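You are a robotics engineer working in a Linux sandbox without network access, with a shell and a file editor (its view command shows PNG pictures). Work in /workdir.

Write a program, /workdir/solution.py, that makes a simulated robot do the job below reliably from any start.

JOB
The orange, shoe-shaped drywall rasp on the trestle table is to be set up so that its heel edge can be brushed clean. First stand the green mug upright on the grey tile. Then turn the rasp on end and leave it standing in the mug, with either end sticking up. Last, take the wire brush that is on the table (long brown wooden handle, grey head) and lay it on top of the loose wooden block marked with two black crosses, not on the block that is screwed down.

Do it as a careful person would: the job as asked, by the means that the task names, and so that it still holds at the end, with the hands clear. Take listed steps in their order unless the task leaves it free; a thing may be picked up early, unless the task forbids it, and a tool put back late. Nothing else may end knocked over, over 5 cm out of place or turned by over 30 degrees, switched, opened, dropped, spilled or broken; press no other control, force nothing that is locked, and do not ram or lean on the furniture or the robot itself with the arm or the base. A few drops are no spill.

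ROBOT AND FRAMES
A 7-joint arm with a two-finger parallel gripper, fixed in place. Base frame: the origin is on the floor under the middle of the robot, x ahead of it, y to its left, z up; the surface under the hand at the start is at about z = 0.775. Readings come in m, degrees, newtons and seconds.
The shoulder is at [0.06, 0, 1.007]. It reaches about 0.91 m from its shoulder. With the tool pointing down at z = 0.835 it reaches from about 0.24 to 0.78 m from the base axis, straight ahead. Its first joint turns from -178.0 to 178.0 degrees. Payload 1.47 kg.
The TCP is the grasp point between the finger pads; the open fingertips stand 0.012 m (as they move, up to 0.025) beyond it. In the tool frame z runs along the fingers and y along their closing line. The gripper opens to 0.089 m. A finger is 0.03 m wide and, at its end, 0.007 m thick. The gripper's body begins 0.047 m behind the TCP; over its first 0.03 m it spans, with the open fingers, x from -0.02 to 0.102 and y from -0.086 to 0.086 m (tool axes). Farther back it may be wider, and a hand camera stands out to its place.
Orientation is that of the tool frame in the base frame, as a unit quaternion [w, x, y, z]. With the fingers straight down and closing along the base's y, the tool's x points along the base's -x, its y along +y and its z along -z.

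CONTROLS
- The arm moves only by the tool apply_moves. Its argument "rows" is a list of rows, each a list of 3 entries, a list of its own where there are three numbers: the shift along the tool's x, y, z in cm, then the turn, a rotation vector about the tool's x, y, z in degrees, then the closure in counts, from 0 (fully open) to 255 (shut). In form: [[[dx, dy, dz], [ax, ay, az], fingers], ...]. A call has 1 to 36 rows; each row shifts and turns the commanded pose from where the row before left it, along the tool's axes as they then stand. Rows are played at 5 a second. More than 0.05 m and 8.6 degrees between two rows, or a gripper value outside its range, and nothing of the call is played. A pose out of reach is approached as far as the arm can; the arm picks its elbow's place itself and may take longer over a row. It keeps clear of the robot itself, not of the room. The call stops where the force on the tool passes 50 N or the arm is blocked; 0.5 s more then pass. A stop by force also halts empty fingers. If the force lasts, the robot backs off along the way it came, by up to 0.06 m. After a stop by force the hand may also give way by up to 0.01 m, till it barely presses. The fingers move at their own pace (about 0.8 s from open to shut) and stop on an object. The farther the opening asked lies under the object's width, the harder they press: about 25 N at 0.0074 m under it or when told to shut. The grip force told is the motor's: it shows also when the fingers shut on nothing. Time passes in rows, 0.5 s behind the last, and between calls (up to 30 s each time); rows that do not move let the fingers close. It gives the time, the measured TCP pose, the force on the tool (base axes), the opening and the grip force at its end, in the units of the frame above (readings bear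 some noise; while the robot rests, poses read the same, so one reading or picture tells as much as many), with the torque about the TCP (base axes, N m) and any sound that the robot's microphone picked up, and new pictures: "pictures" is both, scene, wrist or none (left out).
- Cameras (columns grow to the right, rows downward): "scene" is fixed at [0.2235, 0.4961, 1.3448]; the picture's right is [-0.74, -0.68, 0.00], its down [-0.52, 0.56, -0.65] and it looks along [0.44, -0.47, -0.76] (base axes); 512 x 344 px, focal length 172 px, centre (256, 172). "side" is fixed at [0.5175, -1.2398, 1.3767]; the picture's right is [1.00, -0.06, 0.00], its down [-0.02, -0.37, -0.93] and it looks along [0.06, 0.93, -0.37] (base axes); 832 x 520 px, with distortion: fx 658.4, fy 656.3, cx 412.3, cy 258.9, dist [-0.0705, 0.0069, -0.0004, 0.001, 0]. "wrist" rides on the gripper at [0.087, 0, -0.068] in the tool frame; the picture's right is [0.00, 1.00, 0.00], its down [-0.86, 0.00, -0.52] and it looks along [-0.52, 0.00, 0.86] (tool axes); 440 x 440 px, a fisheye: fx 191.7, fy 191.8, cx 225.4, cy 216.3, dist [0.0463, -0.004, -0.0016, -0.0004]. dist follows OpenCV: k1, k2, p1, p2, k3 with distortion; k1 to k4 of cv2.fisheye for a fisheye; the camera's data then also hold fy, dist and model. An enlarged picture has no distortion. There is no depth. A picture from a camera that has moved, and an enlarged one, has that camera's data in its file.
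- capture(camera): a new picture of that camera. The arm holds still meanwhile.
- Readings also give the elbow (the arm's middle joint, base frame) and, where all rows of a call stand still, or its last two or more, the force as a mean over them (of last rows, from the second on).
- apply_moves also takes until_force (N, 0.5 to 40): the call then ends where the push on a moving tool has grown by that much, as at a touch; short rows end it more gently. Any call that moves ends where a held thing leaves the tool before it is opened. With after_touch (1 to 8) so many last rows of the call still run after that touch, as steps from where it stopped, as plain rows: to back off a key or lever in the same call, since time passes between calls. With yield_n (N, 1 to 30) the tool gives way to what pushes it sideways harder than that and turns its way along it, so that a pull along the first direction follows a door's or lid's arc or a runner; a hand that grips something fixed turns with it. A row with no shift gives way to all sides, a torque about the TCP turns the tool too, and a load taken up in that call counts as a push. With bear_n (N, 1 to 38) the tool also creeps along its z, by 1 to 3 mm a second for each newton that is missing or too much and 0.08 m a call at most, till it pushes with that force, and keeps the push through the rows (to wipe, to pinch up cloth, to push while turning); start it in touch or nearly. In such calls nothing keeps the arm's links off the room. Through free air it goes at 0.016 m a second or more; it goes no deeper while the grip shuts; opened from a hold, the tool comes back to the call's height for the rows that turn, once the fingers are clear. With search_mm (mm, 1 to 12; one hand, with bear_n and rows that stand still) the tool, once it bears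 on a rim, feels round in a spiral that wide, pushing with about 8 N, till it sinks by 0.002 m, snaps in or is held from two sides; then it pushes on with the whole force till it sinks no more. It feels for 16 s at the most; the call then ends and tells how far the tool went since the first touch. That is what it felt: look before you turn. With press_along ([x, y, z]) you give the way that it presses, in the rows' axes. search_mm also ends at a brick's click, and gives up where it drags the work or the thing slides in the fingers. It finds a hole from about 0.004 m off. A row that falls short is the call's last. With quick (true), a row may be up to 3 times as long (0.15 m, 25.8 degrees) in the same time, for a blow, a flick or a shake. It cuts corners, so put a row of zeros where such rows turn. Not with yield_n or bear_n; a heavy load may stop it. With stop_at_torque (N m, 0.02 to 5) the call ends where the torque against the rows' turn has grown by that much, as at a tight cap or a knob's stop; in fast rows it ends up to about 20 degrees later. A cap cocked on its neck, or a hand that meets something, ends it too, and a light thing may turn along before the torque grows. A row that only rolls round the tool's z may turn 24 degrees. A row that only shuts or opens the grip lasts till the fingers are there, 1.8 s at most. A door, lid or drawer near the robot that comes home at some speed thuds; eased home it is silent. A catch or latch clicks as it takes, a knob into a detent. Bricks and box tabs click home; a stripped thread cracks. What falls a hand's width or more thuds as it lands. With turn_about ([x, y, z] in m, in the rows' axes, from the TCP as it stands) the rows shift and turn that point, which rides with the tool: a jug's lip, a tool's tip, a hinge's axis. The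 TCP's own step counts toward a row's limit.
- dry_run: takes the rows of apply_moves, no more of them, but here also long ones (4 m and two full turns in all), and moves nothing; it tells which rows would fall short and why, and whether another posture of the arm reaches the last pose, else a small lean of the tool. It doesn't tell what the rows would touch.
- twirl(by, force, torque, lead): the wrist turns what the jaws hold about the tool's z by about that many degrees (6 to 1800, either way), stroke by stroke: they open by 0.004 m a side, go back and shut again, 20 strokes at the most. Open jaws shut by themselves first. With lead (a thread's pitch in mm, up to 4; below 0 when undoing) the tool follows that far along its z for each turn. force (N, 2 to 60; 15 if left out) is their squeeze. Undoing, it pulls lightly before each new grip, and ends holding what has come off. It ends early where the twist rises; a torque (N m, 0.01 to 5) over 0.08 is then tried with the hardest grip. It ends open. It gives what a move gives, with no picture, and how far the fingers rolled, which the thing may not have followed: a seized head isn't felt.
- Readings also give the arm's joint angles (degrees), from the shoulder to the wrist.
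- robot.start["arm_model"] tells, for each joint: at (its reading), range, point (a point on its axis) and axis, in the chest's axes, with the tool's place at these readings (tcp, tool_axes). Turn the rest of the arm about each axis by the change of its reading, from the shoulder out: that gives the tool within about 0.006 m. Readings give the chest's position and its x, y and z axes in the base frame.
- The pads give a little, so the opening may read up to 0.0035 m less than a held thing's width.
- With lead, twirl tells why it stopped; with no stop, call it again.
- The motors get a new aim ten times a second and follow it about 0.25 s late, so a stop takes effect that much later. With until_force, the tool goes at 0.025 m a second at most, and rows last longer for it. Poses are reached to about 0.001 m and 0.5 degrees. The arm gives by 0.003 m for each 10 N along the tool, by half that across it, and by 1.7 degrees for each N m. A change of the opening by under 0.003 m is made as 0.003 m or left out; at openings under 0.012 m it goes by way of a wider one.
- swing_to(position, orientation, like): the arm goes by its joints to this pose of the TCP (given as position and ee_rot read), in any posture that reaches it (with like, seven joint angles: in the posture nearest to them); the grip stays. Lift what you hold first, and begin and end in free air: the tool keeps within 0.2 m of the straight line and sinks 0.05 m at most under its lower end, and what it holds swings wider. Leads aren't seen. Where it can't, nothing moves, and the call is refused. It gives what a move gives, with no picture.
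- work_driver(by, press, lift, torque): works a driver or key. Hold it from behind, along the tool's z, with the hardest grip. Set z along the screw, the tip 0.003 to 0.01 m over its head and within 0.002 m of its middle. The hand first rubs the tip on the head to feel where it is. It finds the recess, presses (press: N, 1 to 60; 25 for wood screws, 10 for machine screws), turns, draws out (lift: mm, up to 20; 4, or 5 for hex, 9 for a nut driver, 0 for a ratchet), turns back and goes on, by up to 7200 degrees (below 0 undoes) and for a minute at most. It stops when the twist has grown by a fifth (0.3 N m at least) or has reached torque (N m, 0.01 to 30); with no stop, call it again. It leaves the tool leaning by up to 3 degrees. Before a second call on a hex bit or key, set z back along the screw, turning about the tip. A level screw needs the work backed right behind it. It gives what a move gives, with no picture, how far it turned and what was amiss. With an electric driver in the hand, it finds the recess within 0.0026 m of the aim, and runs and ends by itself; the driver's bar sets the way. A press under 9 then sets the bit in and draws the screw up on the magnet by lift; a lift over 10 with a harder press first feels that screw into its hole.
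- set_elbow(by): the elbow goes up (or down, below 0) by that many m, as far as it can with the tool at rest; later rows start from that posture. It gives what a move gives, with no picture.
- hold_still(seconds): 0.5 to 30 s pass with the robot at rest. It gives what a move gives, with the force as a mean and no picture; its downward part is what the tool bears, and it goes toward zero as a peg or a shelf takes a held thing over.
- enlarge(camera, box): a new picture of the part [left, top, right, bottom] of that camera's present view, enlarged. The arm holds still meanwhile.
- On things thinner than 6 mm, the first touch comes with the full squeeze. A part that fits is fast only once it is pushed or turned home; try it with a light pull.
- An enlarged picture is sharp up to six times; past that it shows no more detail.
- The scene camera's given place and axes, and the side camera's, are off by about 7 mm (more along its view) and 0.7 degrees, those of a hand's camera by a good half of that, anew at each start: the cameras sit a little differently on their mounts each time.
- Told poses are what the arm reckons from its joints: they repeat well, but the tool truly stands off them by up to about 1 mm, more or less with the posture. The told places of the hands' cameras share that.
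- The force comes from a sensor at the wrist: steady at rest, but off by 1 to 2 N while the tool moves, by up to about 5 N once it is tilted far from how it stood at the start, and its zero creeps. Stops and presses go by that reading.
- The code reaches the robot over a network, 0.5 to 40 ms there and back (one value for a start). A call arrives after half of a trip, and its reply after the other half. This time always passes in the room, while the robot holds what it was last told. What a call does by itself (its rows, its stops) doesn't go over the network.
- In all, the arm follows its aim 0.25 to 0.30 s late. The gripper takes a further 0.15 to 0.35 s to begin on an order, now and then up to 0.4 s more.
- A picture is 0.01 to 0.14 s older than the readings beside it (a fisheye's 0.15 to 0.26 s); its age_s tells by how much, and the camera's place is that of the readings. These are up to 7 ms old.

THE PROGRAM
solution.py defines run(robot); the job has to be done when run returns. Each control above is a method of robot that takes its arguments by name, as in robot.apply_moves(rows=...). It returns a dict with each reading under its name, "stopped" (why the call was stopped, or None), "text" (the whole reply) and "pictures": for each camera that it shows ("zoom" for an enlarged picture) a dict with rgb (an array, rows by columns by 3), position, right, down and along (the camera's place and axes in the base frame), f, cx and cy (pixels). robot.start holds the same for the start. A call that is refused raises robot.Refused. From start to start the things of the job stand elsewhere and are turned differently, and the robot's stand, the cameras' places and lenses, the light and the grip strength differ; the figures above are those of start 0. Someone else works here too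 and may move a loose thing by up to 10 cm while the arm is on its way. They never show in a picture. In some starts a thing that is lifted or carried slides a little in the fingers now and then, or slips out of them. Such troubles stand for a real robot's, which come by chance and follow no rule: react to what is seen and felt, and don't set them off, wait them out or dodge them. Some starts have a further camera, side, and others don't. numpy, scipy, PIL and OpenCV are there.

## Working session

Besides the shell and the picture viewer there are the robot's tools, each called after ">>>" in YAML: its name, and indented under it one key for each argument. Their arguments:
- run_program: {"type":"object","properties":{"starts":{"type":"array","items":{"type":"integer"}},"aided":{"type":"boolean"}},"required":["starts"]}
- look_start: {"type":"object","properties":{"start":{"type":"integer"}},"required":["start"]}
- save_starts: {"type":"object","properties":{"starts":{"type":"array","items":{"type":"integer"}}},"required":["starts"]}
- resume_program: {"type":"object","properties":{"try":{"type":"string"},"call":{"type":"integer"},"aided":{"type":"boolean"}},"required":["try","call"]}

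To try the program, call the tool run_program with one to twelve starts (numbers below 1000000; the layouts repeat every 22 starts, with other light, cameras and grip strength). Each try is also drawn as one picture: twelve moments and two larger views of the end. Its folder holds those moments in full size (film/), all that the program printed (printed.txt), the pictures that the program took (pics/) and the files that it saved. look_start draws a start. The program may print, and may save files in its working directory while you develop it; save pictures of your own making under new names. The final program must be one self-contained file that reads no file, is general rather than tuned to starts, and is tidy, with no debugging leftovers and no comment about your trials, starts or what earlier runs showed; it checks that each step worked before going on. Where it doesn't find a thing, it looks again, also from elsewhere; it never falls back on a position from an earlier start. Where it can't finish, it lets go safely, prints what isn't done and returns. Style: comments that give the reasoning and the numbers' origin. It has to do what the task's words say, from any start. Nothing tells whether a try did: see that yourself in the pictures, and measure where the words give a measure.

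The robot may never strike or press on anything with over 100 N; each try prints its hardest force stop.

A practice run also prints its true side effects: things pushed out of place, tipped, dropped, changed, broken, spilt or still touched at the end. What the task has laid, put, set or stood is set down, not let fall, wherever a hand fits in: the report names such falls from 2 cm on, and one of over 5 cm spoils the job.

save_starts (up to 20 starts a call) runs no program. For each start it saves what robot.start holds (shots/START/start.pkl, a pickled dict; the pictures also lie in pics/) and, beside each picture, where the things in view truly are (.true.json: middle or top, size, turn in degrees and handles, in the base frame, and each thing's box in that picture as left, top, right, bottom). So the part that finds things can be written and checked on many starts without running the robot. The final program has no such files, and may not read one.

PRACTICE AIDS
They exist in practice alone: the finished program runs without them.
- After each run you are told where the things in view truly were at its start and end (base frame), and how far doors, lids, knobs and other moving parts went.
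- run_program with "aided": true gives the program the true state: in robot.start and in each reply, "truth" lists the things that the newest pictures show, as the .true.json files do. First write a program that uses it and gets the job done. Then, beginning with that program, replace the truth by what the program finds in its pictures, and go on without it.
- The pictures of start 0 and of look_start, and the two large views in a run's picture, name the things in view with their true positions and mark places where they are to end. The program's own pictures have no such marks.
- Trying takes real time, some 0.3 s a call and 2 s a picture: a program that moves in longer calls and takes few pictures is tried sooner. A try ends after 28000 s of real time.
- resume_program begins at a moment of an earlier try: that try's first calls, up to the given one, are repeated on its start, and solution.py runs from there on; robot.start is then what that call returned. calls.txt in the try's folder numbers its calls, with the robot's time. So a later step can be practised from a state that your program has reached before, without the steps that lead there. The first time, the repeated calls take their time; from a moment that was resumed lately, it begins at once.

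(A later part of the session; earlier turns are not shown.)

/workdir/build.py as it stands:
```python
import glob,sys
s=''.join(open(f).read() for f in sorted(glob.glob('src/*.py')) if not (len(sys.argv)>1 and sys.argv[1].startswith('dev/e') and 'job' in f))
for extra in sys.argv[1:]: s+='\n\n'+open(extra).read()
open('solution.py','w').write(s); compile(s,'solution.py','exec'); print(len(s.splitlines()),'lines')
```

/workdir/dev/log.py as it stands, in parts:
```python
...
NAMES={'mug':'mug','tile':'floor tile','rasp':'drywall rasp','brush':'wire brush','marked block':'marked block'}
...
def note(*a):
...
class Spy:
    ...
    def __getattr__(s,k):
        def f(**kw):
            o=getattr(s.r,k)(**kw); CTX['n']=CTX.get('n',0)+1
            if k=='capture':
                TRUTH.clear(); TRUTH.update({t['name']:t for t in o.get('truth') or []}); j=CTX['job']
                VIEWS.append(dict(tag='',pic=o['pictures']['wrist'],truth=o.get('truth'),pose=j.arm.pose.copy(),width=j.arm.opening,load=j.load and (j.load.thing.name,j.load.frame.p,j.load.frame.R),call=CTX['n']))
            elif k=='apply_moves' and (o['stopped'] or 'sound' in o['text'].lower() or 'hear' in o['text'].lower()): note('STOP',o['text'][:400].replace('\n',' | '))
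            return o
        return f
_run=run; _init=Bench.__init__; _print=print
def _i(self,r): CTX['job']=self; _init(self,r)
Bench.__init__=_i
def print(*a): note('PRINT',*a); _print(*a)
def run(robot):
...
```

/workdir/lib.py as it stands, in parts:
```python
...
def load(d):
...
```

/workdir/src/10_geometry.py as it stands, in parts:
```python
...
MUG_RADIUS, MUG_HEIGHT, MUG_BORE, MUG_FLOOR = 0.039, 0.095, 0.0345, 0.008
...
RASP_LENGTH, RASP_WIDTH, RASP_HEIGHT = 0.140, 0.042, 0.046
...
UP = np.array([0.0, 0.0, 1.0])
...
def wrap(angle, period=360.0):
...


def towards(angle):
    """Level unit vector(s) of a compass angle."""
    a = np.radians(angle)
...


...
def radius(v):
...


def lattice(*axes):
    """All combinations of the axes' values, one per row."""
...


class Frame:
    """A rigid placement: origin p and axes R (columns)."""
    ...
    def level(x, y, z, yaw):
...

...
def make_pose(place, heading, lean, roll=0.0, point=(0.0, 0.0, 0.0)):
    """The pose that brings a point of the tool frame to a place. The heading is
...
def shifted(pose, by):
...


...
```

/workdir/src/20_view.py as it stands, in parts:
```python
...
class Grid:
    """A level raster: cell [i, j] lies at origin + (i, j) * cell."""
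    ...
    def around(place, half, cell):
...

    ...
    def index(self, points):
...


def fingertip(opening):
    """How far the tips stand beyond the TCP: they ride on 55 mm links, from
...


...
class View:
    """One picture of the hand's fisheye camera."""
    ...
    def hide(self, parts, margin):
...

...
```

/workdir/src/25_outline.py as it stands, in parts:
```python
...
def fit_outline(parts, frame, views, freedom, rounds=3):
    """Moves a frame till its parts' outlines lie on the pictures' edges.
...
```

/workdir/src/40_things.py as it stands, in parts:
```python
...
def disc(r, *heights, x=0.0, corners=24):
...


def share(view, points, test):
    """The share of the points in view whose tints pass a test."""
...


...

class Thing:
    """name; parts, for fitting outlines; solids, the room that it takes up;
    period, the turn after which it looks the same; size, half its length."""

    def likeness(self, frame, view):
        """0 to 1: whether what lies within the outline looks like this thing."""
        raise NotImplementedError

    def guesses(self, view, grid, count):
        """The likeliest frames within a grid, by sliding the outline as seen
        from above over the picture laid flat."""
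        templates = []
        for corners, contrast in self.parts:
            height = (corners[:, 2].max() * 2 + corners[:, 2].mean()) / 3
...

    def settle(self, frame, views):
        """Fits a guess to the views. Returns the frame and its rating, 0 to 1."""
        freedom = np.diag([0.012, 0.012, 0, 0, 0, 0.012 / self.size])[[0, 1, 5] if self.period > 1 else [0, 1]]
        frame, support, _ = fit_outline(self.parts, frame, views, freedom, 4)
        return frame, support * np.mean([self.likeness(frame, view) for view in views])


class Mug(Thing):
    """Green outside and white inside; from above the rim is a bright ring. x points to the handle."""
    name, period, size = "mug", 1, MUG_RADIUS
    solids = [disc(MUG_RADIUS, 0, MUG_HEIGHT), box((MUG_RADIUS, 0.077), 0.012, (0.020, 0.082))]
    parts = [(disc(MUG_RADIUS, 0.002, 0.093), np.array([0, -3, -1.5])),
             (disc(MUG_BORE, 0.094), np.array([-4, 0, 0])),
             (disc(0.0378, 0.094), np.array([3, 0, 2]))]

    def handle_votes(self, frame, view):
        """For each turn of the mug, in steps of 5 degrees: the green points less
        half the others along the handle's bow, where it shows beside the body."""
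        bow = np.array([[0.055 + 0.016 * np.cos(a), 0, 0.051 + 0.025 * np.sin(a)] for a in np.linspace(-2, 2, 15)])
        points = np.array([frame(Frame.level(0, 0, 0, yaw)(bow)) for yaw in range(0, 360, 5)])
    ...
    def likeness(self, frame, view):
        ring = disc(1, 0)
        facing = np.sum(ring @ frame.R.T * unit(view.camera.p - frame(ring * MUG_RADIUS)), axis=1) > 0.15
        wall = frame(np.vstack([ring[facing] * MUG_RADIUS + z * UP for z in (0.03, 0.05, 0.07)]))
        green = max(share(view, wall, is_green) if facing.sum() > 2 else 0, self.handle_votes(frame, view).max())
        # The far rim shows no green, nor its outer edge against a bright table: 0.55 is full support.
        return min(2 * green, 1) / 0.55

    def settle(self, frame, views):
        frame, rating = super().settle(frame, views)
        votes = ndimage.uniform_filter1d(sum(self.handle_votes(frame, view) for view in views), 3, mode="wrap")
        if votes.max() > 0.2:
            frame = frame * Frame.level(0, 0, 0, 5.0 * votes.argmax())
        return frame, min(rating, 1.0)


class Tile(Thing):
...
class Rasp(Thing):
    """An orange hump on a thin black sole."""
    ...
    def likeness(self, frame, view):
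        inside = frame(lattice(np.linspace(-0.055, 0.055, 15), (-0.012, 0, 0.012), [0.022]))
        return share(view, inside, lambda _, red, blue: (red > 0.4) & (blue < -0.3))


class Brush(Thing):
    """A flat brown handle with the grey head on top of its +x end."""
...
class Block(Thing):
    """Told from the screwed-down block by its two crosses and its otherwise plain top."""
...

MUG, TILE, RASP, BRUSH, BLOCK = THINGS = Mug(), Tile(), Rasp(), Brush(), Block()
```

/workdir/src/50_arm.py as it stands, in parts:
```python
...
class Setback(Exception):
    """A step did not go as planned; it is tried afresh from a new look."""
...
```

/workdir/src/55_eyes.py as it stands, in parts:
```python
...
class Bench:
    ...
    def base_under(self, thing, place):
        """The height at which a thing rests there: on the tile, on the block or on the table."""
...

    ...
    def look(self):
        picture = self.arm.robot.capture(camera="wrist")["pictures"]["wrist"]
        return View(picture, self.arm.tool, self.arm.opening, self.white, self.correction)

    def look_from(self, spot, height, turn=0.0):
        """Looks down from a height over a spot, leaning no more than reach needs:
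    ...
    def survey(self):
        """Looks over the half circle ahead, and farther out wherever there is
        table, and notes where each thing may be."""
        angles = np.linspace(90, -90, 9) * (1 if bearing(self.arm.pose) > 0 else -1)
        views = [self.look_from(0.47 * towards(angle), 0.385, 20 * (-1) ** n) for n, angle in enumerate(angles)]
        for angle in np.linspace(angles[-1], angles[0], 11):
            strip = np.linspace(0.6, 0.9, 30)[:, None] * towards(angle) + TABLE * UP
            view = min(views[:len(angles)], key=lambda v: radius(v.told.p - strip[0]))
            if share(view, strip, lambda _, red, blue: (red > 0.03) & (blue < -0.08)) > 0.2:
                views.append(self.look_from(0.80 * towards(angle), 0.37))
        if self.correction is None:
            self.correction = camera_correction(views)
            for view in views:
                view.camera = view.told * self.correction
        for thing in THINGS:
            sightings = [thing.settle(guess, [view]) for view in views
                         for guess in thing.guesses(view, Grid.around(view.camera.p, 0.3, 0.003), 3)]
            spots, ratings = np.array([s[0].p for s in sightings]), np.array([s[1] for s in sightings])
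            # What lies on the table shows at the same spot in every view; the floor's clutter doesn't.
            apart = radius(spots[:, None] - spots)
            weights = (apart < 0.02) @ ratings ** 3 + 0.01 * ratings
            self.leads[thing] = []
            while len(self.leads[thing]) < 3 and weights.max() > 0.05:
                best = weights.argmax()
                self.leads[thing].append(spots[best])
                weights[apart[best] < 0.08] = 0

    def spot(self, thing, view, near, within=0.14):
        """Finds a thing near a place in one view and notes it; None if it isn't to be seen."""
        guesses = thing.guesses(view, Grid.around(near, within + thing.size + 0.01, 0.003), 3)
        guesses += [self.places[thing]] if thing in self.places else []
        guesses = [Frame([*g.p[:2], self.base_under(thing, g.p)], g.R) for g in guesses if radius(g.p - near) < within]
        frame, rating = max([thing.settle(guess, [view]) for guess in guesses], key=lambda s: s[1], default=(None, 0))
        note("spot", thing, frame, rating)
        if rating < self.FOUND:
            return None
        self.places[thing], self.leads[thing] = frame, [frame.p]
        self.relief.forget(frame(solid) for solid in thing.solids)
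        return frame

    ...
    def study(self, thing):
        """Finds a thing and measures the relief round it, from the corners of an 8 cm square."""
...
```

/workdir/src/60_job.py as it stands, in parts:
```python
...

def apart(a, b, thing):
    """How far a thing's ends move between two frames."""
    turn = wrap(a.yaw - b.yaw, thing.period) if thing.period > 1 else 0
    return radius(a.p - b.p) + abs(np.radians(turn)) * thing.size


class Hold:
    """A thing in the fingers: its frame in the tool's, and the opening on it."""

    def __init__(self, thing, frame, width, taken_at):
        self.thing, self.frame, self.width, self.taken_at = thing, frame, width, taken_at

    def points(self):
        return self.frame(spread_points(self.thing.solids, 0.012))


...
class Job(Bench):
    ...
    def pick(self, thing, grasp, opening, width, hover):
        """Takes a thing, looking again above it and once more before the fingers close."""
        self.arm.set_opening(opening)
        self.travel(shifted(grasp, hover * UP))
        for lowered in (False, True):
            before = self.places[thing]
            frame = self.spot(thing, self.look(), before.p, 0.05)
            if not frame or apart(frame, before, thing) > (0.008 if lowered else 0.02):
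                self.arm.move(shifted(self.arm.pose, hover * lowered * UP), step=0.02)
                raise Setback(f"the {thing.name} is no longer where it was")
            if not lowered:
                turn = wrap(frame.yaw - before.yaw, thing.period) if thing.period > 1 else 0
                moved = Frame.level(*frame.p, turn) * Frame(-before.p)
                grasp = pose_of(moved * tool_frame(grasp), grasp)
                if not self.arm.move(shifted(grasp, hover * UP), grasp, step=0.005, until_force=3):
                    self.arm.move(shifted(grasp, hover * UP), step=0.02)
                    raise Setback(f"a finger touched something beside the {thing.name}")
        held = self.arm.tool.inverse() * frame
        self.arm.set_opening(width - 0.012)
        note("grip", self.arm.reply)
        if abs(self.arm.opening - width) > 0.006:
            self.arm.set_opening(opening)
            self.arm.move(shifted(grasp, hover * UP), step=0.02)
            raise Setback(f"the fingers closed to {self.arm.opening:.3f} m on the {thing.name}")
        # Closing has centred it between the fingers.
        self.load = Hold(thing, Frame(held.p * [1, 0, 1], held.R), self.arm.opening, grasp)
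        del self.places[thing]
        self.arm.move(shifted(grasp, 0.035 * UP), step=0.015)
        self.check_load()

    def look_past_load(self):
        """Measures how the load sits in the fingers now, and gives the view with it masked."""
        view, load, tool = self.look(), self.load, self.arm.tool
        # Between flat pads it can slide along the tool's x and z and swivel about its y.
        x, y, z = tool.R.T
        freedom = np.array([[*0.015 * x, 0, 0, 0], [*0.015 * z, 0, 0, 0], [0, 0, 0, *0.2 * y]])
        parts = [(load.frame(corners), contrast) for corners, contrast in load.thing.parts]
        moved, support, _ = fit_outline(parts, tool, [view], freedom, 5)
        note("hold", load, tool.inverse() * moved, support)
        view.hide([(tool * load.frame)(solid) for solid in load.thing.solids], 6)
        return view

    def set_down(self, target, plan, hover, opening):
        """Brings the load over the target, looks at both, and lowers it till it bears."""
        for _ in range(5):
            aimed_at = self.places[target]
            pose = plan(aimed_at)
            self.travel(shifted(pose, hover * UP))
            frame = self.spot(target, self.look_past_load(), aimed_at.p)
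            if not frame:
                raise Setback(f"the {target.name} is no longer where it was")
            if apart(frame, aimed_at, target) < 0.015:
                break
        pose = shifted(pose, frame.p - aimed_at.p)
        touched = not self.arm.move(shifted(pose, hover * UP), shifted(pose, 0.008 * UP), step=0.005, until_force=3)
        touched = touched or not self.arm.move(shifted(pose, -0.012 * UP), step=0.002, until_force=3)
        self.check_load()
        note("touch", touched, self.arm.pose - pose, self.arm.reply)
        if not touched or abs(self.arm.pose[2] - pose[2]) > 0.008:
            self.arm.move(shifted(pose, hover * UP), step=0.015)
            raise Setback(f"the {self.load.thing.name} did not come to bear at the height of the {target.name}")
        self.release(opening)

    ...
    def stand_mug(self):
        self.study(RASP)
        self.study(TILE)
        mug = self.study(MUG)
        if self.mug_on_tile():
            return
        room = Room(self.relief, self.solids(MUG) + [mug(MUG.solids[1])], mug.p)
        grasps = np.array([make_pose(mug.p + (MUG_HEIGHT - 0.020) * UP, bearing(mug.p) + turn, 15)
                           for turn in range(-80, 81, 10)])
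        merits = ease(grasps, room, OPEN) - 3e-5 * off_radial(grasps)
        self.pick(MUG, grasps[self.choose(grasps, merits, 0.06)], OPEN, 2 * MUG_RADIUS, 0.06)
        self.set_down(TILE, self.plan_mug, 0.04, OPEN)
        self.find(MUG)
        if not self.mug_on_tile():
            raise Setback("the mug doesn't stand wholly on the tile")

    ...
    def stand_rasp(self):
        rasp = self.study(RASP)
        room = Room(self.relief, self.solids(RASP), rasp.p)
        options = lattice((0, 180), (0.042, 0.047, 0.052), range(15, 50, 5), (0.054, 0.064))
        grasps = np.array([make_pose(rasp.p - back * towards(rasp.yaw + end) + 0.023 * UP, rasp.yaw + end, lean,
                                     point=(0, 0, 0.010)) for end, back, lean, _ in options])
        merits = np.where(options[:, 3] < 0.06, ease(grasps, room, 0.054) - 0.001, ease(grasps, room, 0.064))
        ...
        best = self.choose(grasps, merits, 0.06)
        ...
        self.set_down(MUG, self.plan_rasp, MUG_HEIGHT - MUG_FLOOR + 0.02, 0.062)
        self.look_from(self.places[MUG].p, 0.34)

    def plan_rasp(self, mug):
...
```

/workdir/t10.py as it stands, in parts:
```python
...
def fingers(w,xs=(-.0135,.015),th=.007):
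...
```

View /workdir/v/a.png

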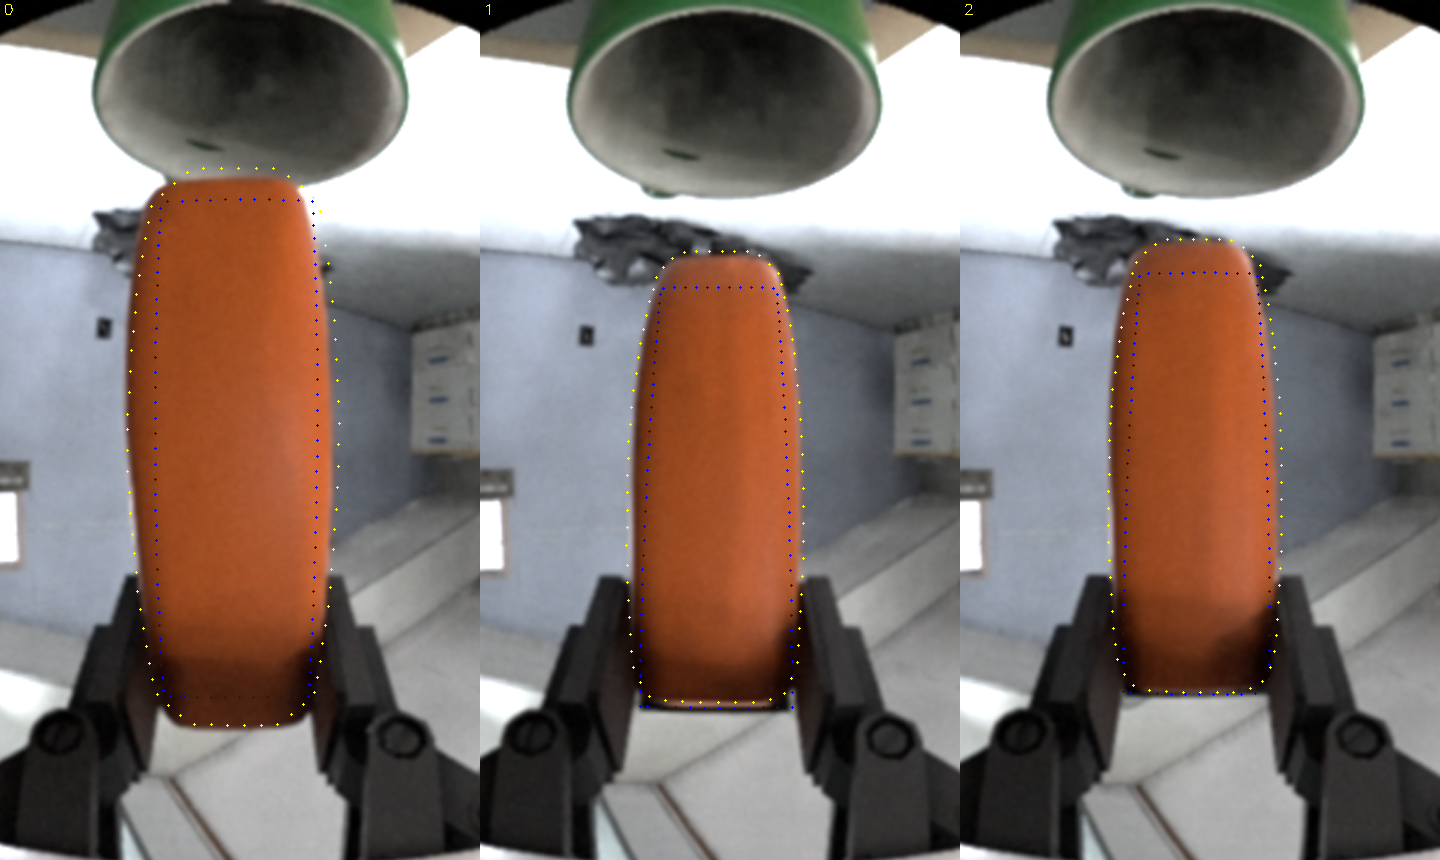

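```bash
cd /workdir && python3 - <<'E'
p='src/40_things.py'; s=open(p).read()
s=s.replace('''    """name; parts, for fitting outlines; solids, the room that it takes up;
    period, the turn after which it looks the same; size, half its length."""
''','''    """name; parts, for fitting outlines; solids, the room that it takes up;
    period, the turn after which it looks the same; size, half its length;
    visible, the share of its outline that can be counted on to show as an edge."""
    visible = 1.0
''')
s=s.replace('''        """Fits a guess to the views. Returns the frame and its rating, 0 to 1."""
        freedom = np.diag([0.012, 0.012, 0, 0, 0, 0.012 / self.size])[[0, 1, 5] if self.period > 1 else [0, 1]]
        frame, support, _ = fit_outline(self.parts, frame, views, freedom, 4)
        return frame, support * np.mean([self.likeness(frame, view) for view in views])
''','''        """Fits a guess to a view. Returns the frame, and how well its outline is borne out (0 to 1)."""
        freedom = np.diag([0.012, 0.012, 0, 0, 0, 0.012 / self.size])[[0, 1, 5] if self.period > 1 else [0, 1]]
        frame, support, _ = fit_outline(self.parts, frame, [view], freedom, 4)
        return frame, min(support / self.visible, 1.0)
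''')
s=s.replace("def settle(self, frame, views):","def settle(self, frame, view):")
s=s.replace('''        # The far rim shows no green, nor its outer edge against a bright table: 0.55 is full support.
        return min(2 * green, 1) / 0.55
''','''        return min(2 * green, 1)
''')
s=s.replace('''    name, period, size = "mug", 1, MUG_RADIUS
''','''    name, period, size = "mug", 1, MUG_RADIUS
    visible = 0.55      # the far rim shows no green, nor its outer edge against a bright table
''')
s=s.replace('''        frame, rating = super().settle(frame, views)
        votes = ndimage.uniform_filter1d(sum(self.handle_votes(frame, view) for view in views), 3, mode="wrap")
        if votes.max() > 0.2:
            frame = frame * Frame.level(0, 0, 0, 5.0 * votes.argmax())
        return frame, min(rating, 1.0)
''','''        frame, support = super().settle(frame, view)
        votes = ndimage.uniform_filter1d(self.handle_votes(frame, view), 3, mode="wrap")
        if votes.max() > 0.2:
            frame = frame * Frame.level(0, 0, 0, 5.0 * votes.argmax())
        return frame, support
''')
s=s.replace('''        return share(view, inside, lambda _, red, blue: (red > 0.4) & (blue < -0.3))
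''','''        return share(view, inside, is_orange)
''')
s=s.replace('''class Thing:''','''def is_orange(_, red, blue):
    return (red > 0.4) & (blue < -0.3)


class Thing:''')
s=s.replace('''MUG, TILE, RASP, BRUSH, BLOCK = THINGS = Mug(), Tile(), Rasp(), Brush(), Block()
''','''class StoodRasp(Thing):
    """The room that the rasp may take up as it leans in the mug, in the mug's frame."""
    solids = [disc(0.05, MUG_HEIGHT, MUG_FLOOR + RASP_LENGTH)]


MUG, TILE, RASP, BRUSH, BLOCK = THINGS = Mug(), Tile(), Rasp(), Brush(), Block()
STOOD_RASP = StoodRasp()


def apart(a, b, thing):
    """How far a thing's ends move between two frames."""
    turn = wrap(a.yaw - b.yaw, thing.period) if thing.period > 1 else 0
    return radius(a.p - b.p) + abs(np.radians(turn)) * thing.size
''')
open(p,'w').write(s)

p='src/55_eyes.py'; s=open(p).read()
s=s.replace('''        return View(picture, self.arm.tool, self.arm.opening, self.white, self.correction)
''','''        view = View(picture, self.arm.tool, self.arm.opening, self.white, self.correction)
        if self.load:
            note("hold", self.load)
            view.hide([(view.tool * self.load.frame)(solid) for solid in self.load.thing.solids], 6)
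        return view
''')
s=s.replace('''            sightings = [thing.settle(guess, [view]) for view in views
                         for guess in thing.guesses(view, Grid.around(view.camera.p, 0.3, 0.003), 3)]
''','''            sightings = [self.rate(thing, guess, view) for view in views
                         for guess in thing.guesses(view, Grid.around(view.camera.p, 0.3, 0.003), 3)]
''')
s=s.replace('''    def spot(self, thing, view, near, within=0.14):''','''    def rate(self, thing, guess, view):
        """A guess fitted to a view, and its rating. Where the thing was seen last its
        outline is proof enough: from close by, gloss and shade can drown its colours."""
        frame, support = thing.settle(Frame([*guess.p[:2], self.base_under(thing, guess.p)], guess.R), view)
        unmoved = thing in self.places and apart(frame, self.places[thing], thing) < 0.012
        return frame, support * max(thing.likeness(frame, view), 0.95 * unmoved)

    def spot(self, thing, view, near, within=0.14):''')
s=s.replace('''        guesses += [self.places[thing]] if thing in self.places else []
        guesses = [Frame([*g.p[:2], self.base_under(thing, g.p)], g.R) for g in guesses if radius(g.p - near) < within]
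        frame, rating = max([thing.settle(guess, [view]) for guess in guesses], key=lambda s: s[1], default=(None, 0))
''','''        guesses = ([self.places[thing]] if thing in self.places else []) + guesses
        sightings = [self.rate(thing, guess, view) for guess in guesses if radius(guess.p - near) < within]
        frame, rating = max(sightings, key=lambda sighting: sighting[1], default=(None, 0))
''')
open(p,'w').write(s)

p='src/60_job.py'; s=open(p).read()
s=s[:s.index("def apart(a, b, thing)")]+s[s.index("class Hold:"):]
s=s.replace('''        # Closing has centred it between the fingers.
        self.load = Hold(thing, Frame(held.p * [1, 0, 1], held.R), self.arm.opening, grasp)
''','''        # Closing has centred it between the fingers, and squared it to them unless it is round.
        square = Rotation.align_vectors([[0, np.sign(held.R[1, 1]), 0]], [held.R[:, 1]])[0].as_matrix()
        held = Frame(held.p * [1, 0, 1], square @ held.R if thing.period > 1 else held.R)
        self.load = Hold(thing, held, self.arm.opening, grasp)
''')
s=s[:s.index("    def look_past_load")]+s[s.index("    def set_down"):]
s=s.replace('''            frame = self.spot(target, self.look_past_load(), aimed_at.p)
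            if not frame:
                raise Setback(f"the {target.name} is no longer where it was")
            if apart(frame, aimed_at, target) < 0.015:
                break
        pose = shifted(pose, frame.p - aimed_at.p)
''','''            frame = self.spot(target, self.look(), aimed_at.p)
            if frame and apart(frame, aimed_at, target) < 0.012:
                # The look from above was the more exact one.
                self.places[target] = aimed_at
                break
            self.study(target)
        else:
            raise Setback(f"the {target.name} can't be made out from where the {self.load.thing.name} is set down")
''')
s=s.replace("abs(self.arm.pose[2] - pose[2]) > 0.008","abs(self.arm.pose[2] - pose[2]) > 0.02")
s=s.replace('''        self.study(RASP)
        self.study(TILE)
''','''        for neighbour in (RASP, TILE):
            if neighbour not in self.places:
                self.study(neighbour)
''')
s=s.replace("+ 0.023 * UP, rasp.yaw + end, lean,\n                                     point=(0, 0, 0.010))","+ 0.008 * UP, rasp.yaw + end, lean,\n                                     point=corner)")
s=s.replace('''        options = lattice((0, 180), (0.042, 0.047, 0.052), range(15, 50, 5), (0.054, 0.064))
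''','''        options = lattice((0, 180), (0.042, 0.047, 0.052), range(15, 50, 5), (0.054, 0.064))
        corner = (-0.015, 0, fingertip(RASP_WIDTH))
''')
s=s.replace('''make_pose(rasp.p - back * towards(rasp.yaw + end) + 0.008 * UP''','''make_pose(rasp.p - (back + 0.015 * np.cos(np.radians(lean)) - 0.014 * np.sin(np.radians(lean))) * towards(rasp.yaw + end) + 0.008 * UP''')
s=s.replace('''        self.look_from(self.places[MUG].p, 0.34)
''','''        del self.places[RASP]
        self.places[STOOD_RASP] = self.places[MUG]
        view = self.look_from(self.places[MUG].p, 0.34)
        mug = self.spot(MUG, view, self.places[MUG].p)
        note("orange", share(view, self.places[MUG](np.vstack([disc(r, MUG_HEIGHT) for r in (0.01, 0.02, 0.03)])), is_orange))
''')
open(p,'w').write(s)

p='dev/log.py'; s=open(p).read()
s=s.replace('''            return o
''','''            j=CTX['job']
            if j.load and o.get('truth') and 'ee_rot' in o:
                t=[t for t in o['truth'] if t['name']==NAMES[j.load.thing.name]]
                w,x,y,z=o['ee_rot']; T=Frame(o['position'],Rotation.from_quat([x,y,z,w]).as_matrix()); F=T*j.load.frame; th=j.load.thing
                if t:
                    t=t[0]; c=F([0.017*(th is MUG),0,t['size'][2]/2])
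                    note('inhand',k,f"t={o['t']:.1f} d(tool)={np.round((np.array(t['centre'])-c)@T.R*1000).tolist()} tilt {t['tilt']} vs {np.degrees(np.arccos(F.R[2,2])):.0f} foot {t['foot_top_z'][0]:.3f} w {o['width']} F {o['wrist_force']} T {o['torque']}")
            return o
''')
open(p,'w').write(s)
E
python3 build.py dev/log.py
```

```text
1237 lines
```

>>> run_program:
  starts: [0,1,2,3,4,5,6,7]
  aided: true

```text
start 0: the program ran to its end; ended at 284 s after 152 calls; force stops 0; side effects: none; picture: runs/009_start0/film.png
truly, at the start (base frame, m): mug middle [0.52, 0.108, 0.822], turned 80.0 degrees; floor tile middle [0.478, 0.62, 0.779], turned -180.0 degrees; drywall rasp middle [0.649, 0.602, 0.798], turned -159.0 degrees; wire brush middle [0.421, -0.311, 0.788], turned 95.0 degrees; marked block middle [0.9, -0.064, 0.794], turned 85.0 degrees; battery pack middle [0.725, -0.17, 0.861], turned -90.0 degrees; pack six release button middle [0.725, -0.227, 0.86], turned to -0.0 degrees (shut 0.0, open 12.0)
truly, at the end (base frame, m): mug middle [0.464, 0.641, 0.831], turned 88.0 degrees; floor tile middle [0.478, 0.62, 0.779], turned -180.0 degrees; drywall rasp middle [0.469, 0.613, 0.855], turned -61.0 degrees; wire brush middle [0.904, -0.043, 0.826], turned -165.0 degrees; marked block middle [0.9, -0.064, 0.794], turned 85.0 degrees; battery pack middle [0.725, -0.17, 0.861], turned -90.0 degrees; chalk line reel middle [0.773, -0.005, 0.792], turned 60.0 degrees; pack six release button middle [0.725, -0.227, 0.86], turned to -0.0 degrees (shut 0.0, open 12.0); battery pack middle [0.854, 0.106, 0.812], turned 75.0 degrees; carpenter pencil middle [0.64, 0.0, 0.779], turned 90.0 degrees; table charger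 middle [0.72, -0.2, 0.803], turned -90.0 degrees; screw gun middle [0.741, 0.141, 0.809], turned 75.0 degrees; screw gun direction switch middle [0.728, 0.148, 0.812], slid to 0.0 (shut 0.0, open 0.008); screw gun trigger middle [0.754, 0.154, 0.809], slid to -0.0 (shut 0.0, open 0.008); table charger switch middle [0.707, -0.25, 0.837], turned to -0.0 degrees (shut 0.0, open 52.0); table charger plug middle [0.99, -0.18, 0.826], turned 0.0 degrees
truly, parts that move: pack six release button turns from 0 (shut) to 12 (open) degrees: -0 at the start, -0 to -0 on the way, -0 at the end; table charger switch turns from 0 (shut) to 52 (open) degrees: -0 at the start, -0 to -0 on the way, -0 at the end; screw gun direction switch slides from 0 (shut) to 8 (open) mm: 0 at the start, 0 to 0 on the way, 0 at the end; screw gun chuck turns from 0 (shut) to 360 (open) degrees: -0 at the start, -0 to -0 on the way, -0 at the end; screw gun trigger slides from 0 (shut) to 8 (open) mm: -0 at the start, -0 to -0 on the way, -0 at the end; pack five release button turns from 0 (shut) to 12 (open) degrees: -0 at the start, -0 to -0 on the way, -0 at the end; first cleat screw slides from 0 (shut) to 10 (open) mm: 0 at the start, 0 to 0 on the way, 0 at the end; second cleat screw slides from 0 (shut) to 10 (open) mm: 0 at the start, 0 to 0 on the way, 0 at the end
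stand_mug: the mug is no longer where it was

start 1: the program ran to its end; ended at 160 s after 95 calls; force stops 0; side effects: none; picture: runs/009_start1/film.png
truly, at the start (base frame, m): mug middle [0.256, -0.304, 0.822], turned 17.0 degrees; floor tile middle [0.696, 0.058, 0.779], turned -114.0 degrees; drywall rasp middle [0.863, -0.046, 0.798], turned -38.0 degrees; wire brush middle [0.276, -0.43, 0.788], turned 51.0 degrees; marked block middle [0.615, -0.629, 0.794], turned -35.0 degrees
truly, at the end (base frame, m): mug middle [0.256, -0.304, 0.822], turned 17.0 degrees; floor tile middle [0.696, 0.058, 0.779], turned -114.0 degrees; drywall rasp middle [0.863, -0.046, 0.798], turned -38.0 degrees; wire brush middle [0.276, -0.43, 0.788], turned 51.0 degrees; marked block middle [0.615, -0.629, 0.794], turned -35.0 degrees; carpenter pencil middle [0.417, -0.417, 0.779], turned 45.0 degrees; battery pack middle [0.357, -0.597, 0.861], turned -135.0 degrees; table charger middle [0.333, -0.615, 0.803], turned -135.0 degrees; pack six release button middle [0.317, -0.638, 0.86], turned to -0.0 degrees (shut 0.0, open 12.0); table charger switch middle [0.288, -0.641, 0.837], turned to -0.0 degrees (shut 0.0, open 52.0); screw gun middle [0.588, -0.389, 0.809], turned 30.0 degrees; chalk line reel middle [0.507, -0.515, 0.792], turned 15.0 degrees; screw gun direction switch middle [0.584, -0.374, 0.812], slid to 0.0 (shut 0.0, open 0.008); screw gun trigger middle [0.607, -0.389, 0.809], slid to -0.0 (shut 0.0, open 0.008); wire nut middle [0.626, -0.23, 0.788], turned -45.0 degrees
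truly, parts that move: screw gun chuck turns from 0 (shut) to 360 (open) degrees: -0 at the start, -0 to -0 on the way, -0 at the end; screw gun direction switch slides from 0 (shut) to 8 (open) mm: 0 at the start, 0 to 0 on the way, 0 at the end; screw gun trigger slides from 0 (shut) to 8 (open) mm: -0 at the start, -0 to -0 on the way, -0 at the end; pack six release button turns from 0 (shut) to 12 (open) degrees: -0 at the start, -0 to -0 on the way, -0 at the end; table charger switch turns from 0 (shut) to 52 (open) degrees: -0 at the start, -0 to -0 on the way, -0 at the end; pack five release button turns from 0 (shut) to 12 (open) degrees: -0 at the start, -0 to -0 on the way, -0 at the end; first cleat screw slides from 0 (shut) to 10 (open) mm: 0 at the start, 0 to 0 on the way, 0 at the end; second cleat screw slides from 0 (shut) to 10 (open) mm: 0 at the start, 0 to 0 on the way, 0 at the end
stand_mug: the mug is no longer where it was
stand_mug: the mug is no longer where it was
stand_mug: the mug is no longer where it was
stand_mug: the mug is no longer where it was

start 2: the program ran to its end; ended at 188 s after 112 calls; force stops 0; side effects: none; picture: runs/009_start2/film.png
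truly, at the start (base frame, m): mug middle [0.385, -0.148, 0.822], turned 64.0 degrees; floor tile middle [0.672, 0.104, 0.779], turned 26.0 degrees; drywall rasp middle [0.792, -0.027, 0.798], turned 33.0 degrees; wire brush middle [0.204, -0.427, 0.788], turned -43.0 degrees; marked block middle [0.632, -0.656, 0.794], turned -46.0 degrees; screw gun middle [0.588, -0.389, 0.809], turned 30.0 degrees; screw gun direction switch middle [0.584, -0.374, 0.812], slid to 0.0 (shut 0.0, open 0.008); wire nut middle [0.626, -0.23, 0.788], turned -45.0 degrees; screw gun chuck middle [0.644, -0.295, 0.807], turned to -0.0 degrees (shut 0.0, open 360.0); carpenter pencil middle [0.417, -0.417, 0.779], turned 45.0 degrees; screw gun trigger middle [0.607, -0.389, 0.809], slid to -0.0 (shut 0.0, open 0.008); wire nut middle [0.675, -0.244, 0.788], turned -45.0 degrees
truly, at the end (base frame, m): mug middle [0.649, 0.127, 0.831], turned 145.0 degrees; floor tile middle [0.672, 0.104, 0.779], turned 26.0 degrees; drywall rasp middle [0.792, -0.027, 0.798], turned 33.0 degrees; wire brush middle [0.204, -0.427, 0.788], turned -43.0 degrees; marked block middle [0.632, -0.656, 0.794], turned -46.0 degrees; first cleat screw middle [0.799, -0.12, 0.819], slid to 0.0 (shut 0.0, open 0.01); second cleat screw middle [0.764, -0.155, 0.819], slid to 0.0 (shut 0.0, open 0.01); screwdriver middle [0.972, -0.003, 0.787], turned -43.0 degrees; wire nut middle [0.675, -0.244, 0.788], turned -45.0 degrees; wire nut middle [0.626, -0.23, 0.788], turned -45.0 degrees; seam tape roll middle [0.955, -0.148, 0.799], turned -45.0 degrees; screw gun chuck middle [0.644, -0.295, 0.807], turned to -0.0 degrees (shut 0.0, open 360.0); single wall box middle [0.806, -0.311, 0.81], turned -35.0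 degrees; screw box middle [0.898, -0.346, 0.872], turned -115.0 degrees; screw box middle [0.898, -0.346, 0.807], turned -125.0 degrees; screw gun direction switch middle [0.584, -0.374, 0.812], slid to 0.0 (shut 0.0, open 0.008)
truly, parts that move: screw gun direction switch slides from 0 (shut) to 8 (open) mm: 0 at the start, 0 to 0 on the way, 0 at the end; screw gun chuck turns from 0 (shut) to 360 (open) degrees: -0 at the start, -0 to -0 on the way, -0 at the end; screw gun trigger slides from 0 (shut) to 8 (open) mm: -0 at the start, -0 to -0 on the way, -0 at the end; pack six release button turns from 0 (shut) to 12 (open) degrees: -0 at the start, -0 to -0 on the way, -0 at the end; table charger switch turns from 0 (shut) to 52 (open) degrees: -0 at the start, -0 to -0 on the way, -0 at the end; third cleat screw slides from 0 (shut) to 16 (open) mm: -0 at the start, -0 to -0 on the way, -0 at the end; pack five release button turns from 0 (shut) to 12 (open) degrees: -0 at the start, -0 to -0 on the way, -0 at the end; first cleat screw slides from 0 (shut) to 10 (open) mm: 0 at the start, 0 to 0 on the way, 0 at the end
stand_rasp: a finger touched something beside the rasp
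stand_rasp: a finger touched something beside the rasp
stand_rasp: a finger touched something beside the rasp
stand_rasp: a finger touched something beside the rasp

start 3: the program ran to its end; ended at 178 s after 104 calls; force stops 0; side effects: none; picture: runs/009_start3/film.png
truly, at the start (base frame, m): mug middle [0.374, -0.312, 0.822], turned 119.0 degrees; floor tile middle [0.677, 0.036, 0.779], turned -176.0 degrees; drywall rasp middle [0.898, -0.035, 0.798], turned -40.0 degrees; wire brush middle [0.164, -0.414, 0.788], turned -80.0 degrees; marked block middle [0.595, -0.667, 0.794], turned 122.0 degrees; carpenter pencil middle [0.417, -0.417, 0.779], turned 45.0 degrees; battery pack middle [0.357, -0.597, 0.861], turned -135.0 degrees; screw gun middle [0.588, -0.389, 0.809], turned 30.0 degrees; pack six release button middle [0.317, -0.638, 0.86], turned to -0.0 degrees (shut 0.0, open 12.0); screw gun direction switch middle [0.584, -0.374, 0.812], slid to 0.0 (shut 0.0, open 0.008); chalk line reel middle [0.507, -0.515, 0.792], turned 15.0 degrees; table charger switch middle [0.288, -0.641, 0.837], turned to -0.0 degrees (shut 0.0, open 52.0); table charger middle [0.333, -0.615, 0.803], turned -135.0 degrees; screw gun trigger middle [0.607, -0.389, 0.809], slid to -0.0 (shut 0.0, open 0.008); screw gun chuck middle [0.644, -0.295, 0.807], turned to -0.0 degrees (shut 0.0, open 360.0); wire nut middle [0.626, -0.23, 0.788], turned -45.0 degrees
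truly, at the end (base frame, m): mug middle [0.447, -0.284, 0.822], turned 131.0 degrees; floor tile middle [0.677, 0.036, 0.779], turned -176.0 degrees; drywall rasp middle [0.898, -0.035, 0.798], turned -40.0 degrees; wire brush middle [0.164, -0.414, 0.788], turned -80.0 degrees; marked block middle [0.595, -0.667, 0.794], turned 122.0 degrees; screw gun middle [0.588, -0.389, 0.809], turned 30.0 degrees; screw gun direction switch middle [0.584, -0.374, 0.812], slid to 0.0 (shut 0.0, open 0.008); carpenter pencil middle [0.417, -0.417, 0.779], turned 45.0 degrees; screw gun trigger middle [0.607, -0.389, 0.809], slid to -0.0 (shut 0.0, open 0.008); screw gun chuck middle [0.644, -0.295, 0.807], turned to -0.0 degrees (shut 0.0, open 360.0); wire nut middle [0.626, -0.23, 0.788], turned -45.0 degrees; chalk line reel middle [0.507, -0.515, 0.792], turned 15.0 degrees; wire nut middle [0.675, -0.244, 0.788], turned -45.0 degrees; battery pack middle [0.643, -0.493, 0.812], turned 30.0 degrees; third cleat screw middle [0.728, -0.191, 0.808], slid to -0.0 (shut 0.0, open 0.016); battery pack middle [0.357, -0.597, 0.861], turned -135.0 degrees
truly, parts that move: pack six release button turns from 0 (shut) to 12 (open) degrees: -0 at the start, -0 to -0 on the way, -0 at the end; screw gun direction switch slides from 0 (shut) to 8 (open) mm: 0 at the start, 0 to 0 on the way, 0 at the end; table charger switch turns from 0 (shut) to 52 (open) degrees: -0 at the start, -0 to -0 on the way, -0 at the end; screw gun trigger slides from 0 (shut) to 8 (open) mm: -0 at the start, -0 to -0 on the way, -0 at the end; screw gun chuck turns from 0 (shut) to 360 (open) degrees: -0 at the start, -0 to -0 on the way, -0 at the end; third cleat screw slides from 0 (shut) to 16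 (open) mm: -0 at the start, -0 to -0 on the way, -0 at the end; pack five release button turns from 0 (shut) to 12 (open) degrees: -0 at the start, -0 to -0 on the way, -0 at the end; first cleat screw slides from 0 (shut) to 10 (open) mm: 0 at the start, 0 to 0 on the way, 0 at the end
stand_mug: the mug is no longer where it was
stand_mug: the mug is no longer where it was
stand_mug: the mug is no longer where it was
stand_mug: the mug is no longer where it was

start 4: the program ran to its end; ended at 581 s after 320 calls; force stops 0; side effects: none; picture: runs/009_start4/film.png
truly, at the start (base frame, m): mug middle [0.409, -0.197, 0.822], turned -79.0 degrees; floor tile middle [0.716, 0.071, 0.779], turned -17.0 degrees; drywall rasp middle [0.898, -0.035, 0.798], turned -40.0 degrees; wire brush middle [0.139, -0.491, 0.788], turned -80.0 degrees; marked block middle [0.582, -0.681, 0.794], turned -37.0 degrees; wire nut middle [0.626, -0.23, 0.788], turned -45.0 degrees
truly, at the end (base frame, m): mug middle [0.724, 0.066, 0.831], turned -29.0 degrees; floor tile middle [0.716, 0.071, 0.779], turned -17.0 degrees; drywall rasp middle [0.709, 0.067, 0.857], turned 92.0 degrees; wire brush middle [0.14, -0.491, 0.788], turned -80.0 degrees; marked block middle [0.582, -0.681, 0.794], turned -37.0 degrees; table charger switch middle [0.288, -0.641, 0.837], turned to -0.0 degrees (shut 0.0, open 52.0); pack six release button middle [0.317, -0.638, 0.86], turned to -0.0 degrees (shut 0.0, open 12.0); table charger middle [0.333, -0.615, 0.803], turned -135.0 degrees; battery pack middle [0.357, -0.597, 0.861], turned -135.0 degrees; carpenter pencil middle [0.417, -0.417, 0.779], turned 45.0 degrees; chalk line reel middle [0.507,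 -0.515, 0.792], turned 15.0 degrees; screw gun middle [0.588, -0.389, 0.809], turned 30.0 degrees; table charger cord middle [0.431, -0.796, 0.795]
truly, parts that move: pack six release button turns from 0 (shut) to 12 (open) degrees: -0 at the start, -0 to -0 on the way, -0 at the end; table charger switch turns from 0 (shut) to 52 (open) degrees: -0 at the start, -0 to -0 on the way, -0 at the end; screw gun direction switch slides from 0 (shut) to 8 (open) mm: 0 at the start, 0 to 0 on the way, 0 at the end; screw gun trigger slides from 0 (shut) to 8 (open) mm: -0 at the start, -0 to -0 on the way, -0 at the end; screw gun chuck turns from 0 (shut) to 360 (open) degrees: -0 at the start, -0 to -0 on the way, -0 at the end; third cleat screw slides from 0 (shut) to 16 (open) mm: -0 at the start, -0 to -0 on the way, -0 at the end; pack five release button turns from 0 (shut) to 12 (open) degrees: -0 at the start, -0 to -0 on the way, -0 at the end; first cleat screw slides from 0 (shut) to 10 (open) mm: 0 at the start, 0 to 0 on the way, 0 at the end
lay_brush: the marked block can't be made out from where the brush is set down
lay_brush: the marked block can't be made out from where the brush is set down
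lay_brush: the marked block can't be made out from where the brush is set down
lay_brush: the marked block can't be made out from where the brush is set down

start 5: the program ran to its end; ended at 159 s after 96 calls; force stops 0; side effects: none; picture: runs/009_start5/film.png
truly, at the start (base frame, m): mug middle [0.497, 0.184, 0.822], turned -177.0 degrees; floor tile middle [0.484, 0.416, 0.779], turned -173.0 degrees; drywall rasp middle [0.591, 0.603, 0.798], turned -4.0 degrees; wire brush middle [0.526, -0.278, 0.788], turned 66.0 degrees; marked block middle [0.925, -0.023, 0.794], turned -4.0 degrees; battery pack middle [0.675, -0.17, 0.861], turned -90.0 degrees; carpenter pencil middle [0.59, 0.0, 0.779], turned 90.0 degrees; pack six release button middle [0.675, -0.227, 0.86], turned to -0.0 degrees (shut 0.0, open 12.0); table charger switch middle [0.657, -0.25, 0.837], turned to -0.0 degrees (shut 0.0, open 52.0); table charger middle [0.67, -0.2, 0.803], turned -90.0 degrees; screw gun middle [0.691, 0.141, 0.809], turned 75.0 degrees; chalk line reel middle [0.723, -0.005, 0.792], turned 60.0 degrees; screw gun direction switch middle [0.678, 0.148, 0.812], slid to 0.0 (shut 0.0, open 0.008); screw gun trigger middle [0.704, 0.154, 0.809], slid to -0.0 (shut 0.0, open 0.008)
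truly, at the end (base frame, m): mug middle [0.497, 0.184, 0.822], turned -177.0 degrees; floor tile middle [0.484, 0.416, 0.779], turned -173.0 degrees; drywall rasp middle [0.591, 0.603, 0.798], turned -4.0 degrees; wire brush middle [0.526, -0.278, 0.788], turned 66.0 degrees; marked block middle [0.925, -0.023, 0.794], turned -4.0 degrees; wire nut middle [0.605, 0.28, 0.788], turned 0.0 degrees; screw gun chuck middle [0.664, 0.246, 0.807], turned to -0.0 degrees (shut 0.0, open 360.0); screw gun middle [0.691, 0.141, 0.809], turned 75.0 degrees; screw gun direction switch middle [0.678, 0.148, 0.812], slid to 0.0 (shut 0.0, open 0.008); screw gun trigger middle [0.704, 0.154, 0.809], slid to -0.0 (shut 0.0, open 0.008); wire nut middle [0.65, 0.305, 0.788], turned 0.0 degrees; carpenter pencil middle [0.59, 0.0, 0.779], turned 90.0 degrees; third cleat screw middle [0.65, 0.38, 0.808], slid to -0.0 (shut 0.0, open 0.016); second cleat screw middle [0.65, 0.43, 0.819], slid to 0.0 (shut 0.0, open 0.01); chalk line reel middle [0.723, -0.005, 0.792], turned 60.0 degrees; battery pack middle [0.804, 0.106, 0.812], turned 75.0 degrees
truly, parts that move: pack six release button turns from 0 (shut) to 12 (open) degrees: -0 at the start, -0 to -0 on the way, -0 at the end; table charger switch turns from 0 (shut) to 52 (open) degrees: -0 at the start, -0 to -0 on the way, -0 at the end; screw gun direction switch slides from 0 (shut) to 8 (open) mm: 0 at the start, 0 to 0 on the way, 0 at the end; screw gun trigger slides from 0 (shut) to 8 (open) mm: -0 at the start, -0 to -0 on the way, -0 at the end; screw gun chuck turns from 0 (shut) to 360 (open) degrees: -0 at the start, -0 to -0 on the way, -0 at the end; third cleat screw slides from 0 (shut) to 16 (open)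 mm: -0 at the start, -0 to -0 on the way, -0 at the end; pack five release button turns from 0 (shut) to 12 (open) degrees: -0 at the start, -0 to -0 on the way, -0 at the end; second cleat screw slides from 0 (shut) to 10 (open) mm: 0 at the start, 0 to 0 on the way, 0 at the end
stand_mug: the mug is no longer where it was
stand_mug: the mug is no longer where it was
stand_mug: the mug is no longer where it was
stand_mug: the mug is no longer where it was

start 6: the program ran to its end; ended at 203 s after 120 calls; force stops 0; side effects: none; picture: runs/009_start6/film.png
truly, at the start (base frame, m): mug middle [0.389, -0.141, 0.822], turned 2.0 degrees; floor tile middle [0.532, -0.038, 0.779], turned -151.0 degrees; drywall rasp middle [0.863, 0.006, 0.798], turned 134.0 degrees; wire brush middle [0.304, -0.27, 0.788], turned 109.0 degrees; marked block middle [0.615, -0.629, 0.794], turned -35.0 degrees; screw gun middle [0.588, -0.389, 0.809], turned 30.0 degrees; screw gun direction switch middle [0.584, -0.375, 0.812], slid to 0.0 (shut 0.0, open 0.008); wire nut middle [0.626, -0.23, 0.788], turned -45.0 degrees; screw gun chuck middle [0.643, -0.295, 0.807], turned to -0.0 degrees (shut 0.0, open 360.0); carpenter pencil middle [0.417, -0.417, 0.779], turned 45.0 degrees; screw gun trigger middle [0.607, -0.389, 0.809], slid to -0.0 (shut 0.0, open 0.008)
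truly, at the end (base frame, m): mug middle [0.547, -0.034, 0.831], turned 17.0 degrees; floor tile middle [0.532, -0.038, 0.779], turned -151.0 degrees; drywall rasp middle [0.783, -0.005, 0.795], turned 141.0 degrees; wire brush middle [0.304, -0.27, 0.788], turned 109.0 degrees; marked block middle [0.615, -0.629, 0.794], turned -35.0 degrees; first cleat screw middle [0.799, -0.12, 0.819], slid to 0.0 (shut 0.0, open 0.01); second cleat screw middle [0.764, -0.156, 0.819], slid to 0.0 (shut 0.0, open 0.01); screwdriver middle [0.972, -0.004, 0.787], turned -43.0 degrees; third cleat screw middle [0.728, -0.191, 0.808], slid to -0.0 (shut 0.0, open 0.016); seam tape roll middle [0.955, -0.148, 0.799], turned -45.0 degrees; wire nut middle [0.675, -0.244, 0.788], turned -45.0 degrees; wire nut middle [0.626, -0.23, 0.788], turned -45.0 degrees; screw gun chuck middle [0.643, -0.295, 0.807], turned to -0.0 degrees (shut 0.0, open 360.0); single wall box middle [0.806, -0.311, 0.81], turned -35.0 degrees; screw box middle [0.898, -0.346, 0.872], turned -115.0 degrees; screw box middle [0.898, -0.346, 0.807], turned -125.0 degrees
truly, parts that move: screw gun direction switch slides from 0 (shut) to 8 (open) mm: 0 at the start, 0 to 0 on the way, 0 at the end; screw gun chuck turns from 0 (shut) to 360 (open) degrees: -0 at the start, -0 to -0 on the way, -0 at the end; screw gun trigger slides from 0 (shut) to 8 (open) mm: -0 at the start, -0 to -0 on the way, -0 at the end; pack six release button turns from 0 (shut) to 12 (open) degrees: -0 at the start, -0 to -0 on the way, -0 at the end; table charger switch turns from 0 (shut) to 52 (open) degrees: -0 at the start, -0 to -0 on the way, -0 at the end; third cleat screw slides from 0 (shut) to 16 (open) mm: -0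 at the start, -0 to -0 on the way, -0 at the end; pack five release button turns from 0 (shut) to 12 (open) degrees: -0 at the start, -0 to -0 on the way, -0 at the end; second cleat screw slides from 0 (shut) to 10 (open) mm: 0 at the start, 0 to 0 on the way, 0 at the end
stand_rasp: the rasp slipped out of the fingers
stand_rasp: the rasp is no longer where it was
stand_rasp: the rasp is no longer where it was
stand_rasp: the rasp is no longer where it was

start 7: the program ran to its end; ended at 153 s after 99 calls; force stops 0; side effects: none; picture: runs/009_start7/film.png
truly, at the start (base frame, m): mug middle [0.395, 0.204, 0.822], turned -124.0 degrees; floor tile middle [0.415, 0.545, 0.779], turned 91.0 degrees; drywall rasp middle [0.635, 0.582, 0.798], turned -177.0 degrees; wire brush middle [0.425, 0.061, 0.788], turned -171.0 degrees; marked block middle [0.941, -0.031, 0.794], turned 171.0 degrees
truly, at the end (base frame, m): mug middle [0.486, 0.251, 0.822], turned -112.0 degrees; floor tile middle [0.415, 0.545, 0.779], turned 91.0 degrees; drywall rasp middle [0.635, 0.582, 0.798], turned -177.0 degrees; wire brush middle [0.425, 0.061, 0.788], turned -171.0 degrees; marked block middle [0.941, -0.031, 0.794], turned 171.0 degrees; wire nut middle [0.605, 0.28, 0.788], turned 0.0 degrees; screw gun chuck middle [0.664, 0.246, 0.807], turned to -0.0 degrees (shut 0.0, open 360.0); wire nut middle [0.65, 0.305, 0.788], turned 0.0 degrees; third cleat screw middle [0.65, 0.38, 0.808], slid to -0.0 (shut 0.0, open 0.016); screw gun direction switch middle [0.678, 0.148, 0.812], slid to 0.0 (shut 0.0, open 0.008); screw gun middle [0.691, 0.141, 0.809], turned 75.0 degrees; second cleat screw middle [0.65, 0.43, 0.819], slid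 to 0.0 (shut 0.0, open 0.01); screw gun trigger middle [0.704, 0.154, 0.809], slid to -0.0 (shut 0.0, open 0.008); first cleat screw middle [0.65, 0.48, 0.819], slid to 0.0 (shut 0.0, open 0.01); carpenter pencil middle [0.59, 0.0, 0.779], turned 90.0 degrees; single wall box middle [0.79, 0.35, 0.81], turned 10.0 degrees
truly, parts that move: screw gun chuck turns from 0 (shut) to 360 (open) degrees: -0 at the start, -0 to -0 on the way, -0 at the end; screw gun direction switch slides from 0 (shut) to 8 (open) mm: 0 at the start, 0 to 0 on the way, 0 at the end; screw gun trigger slides from 0 (shut) to 8 (open) mm: -0 at the start, -0 to -0 on the way, -0 at the end; table charger switch turns from 0 (shut) to 52 (open) degrees: -0 at the start, -0 to -0 on the way, -0 at the end; pack six release button turns from 0 (shut) to 12 (open) degrees: -0 at the start, -0 to -0 on the way, -0 at the end; pack five release button turns from 0 (shut) to 12 (open) degrees: -0 at the start, -0 to -0 on the way, -0 at the end; second cleat screw slides from 0 (shut) to 10 (open) mm: 0 at the start, 0 to 0 on the way, 0 at the end; first cleat screw slides from 0 (shut) to 10 (open) mm: 0 at the start, 0 to 0 on the way, 0 at the end
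stand_mug: the mug is no longer where it was
stand_mug: the mug is no longer where it was
stand_mug: the mug is no longer where it was
stand_mug: the mug is no longer where it was
```

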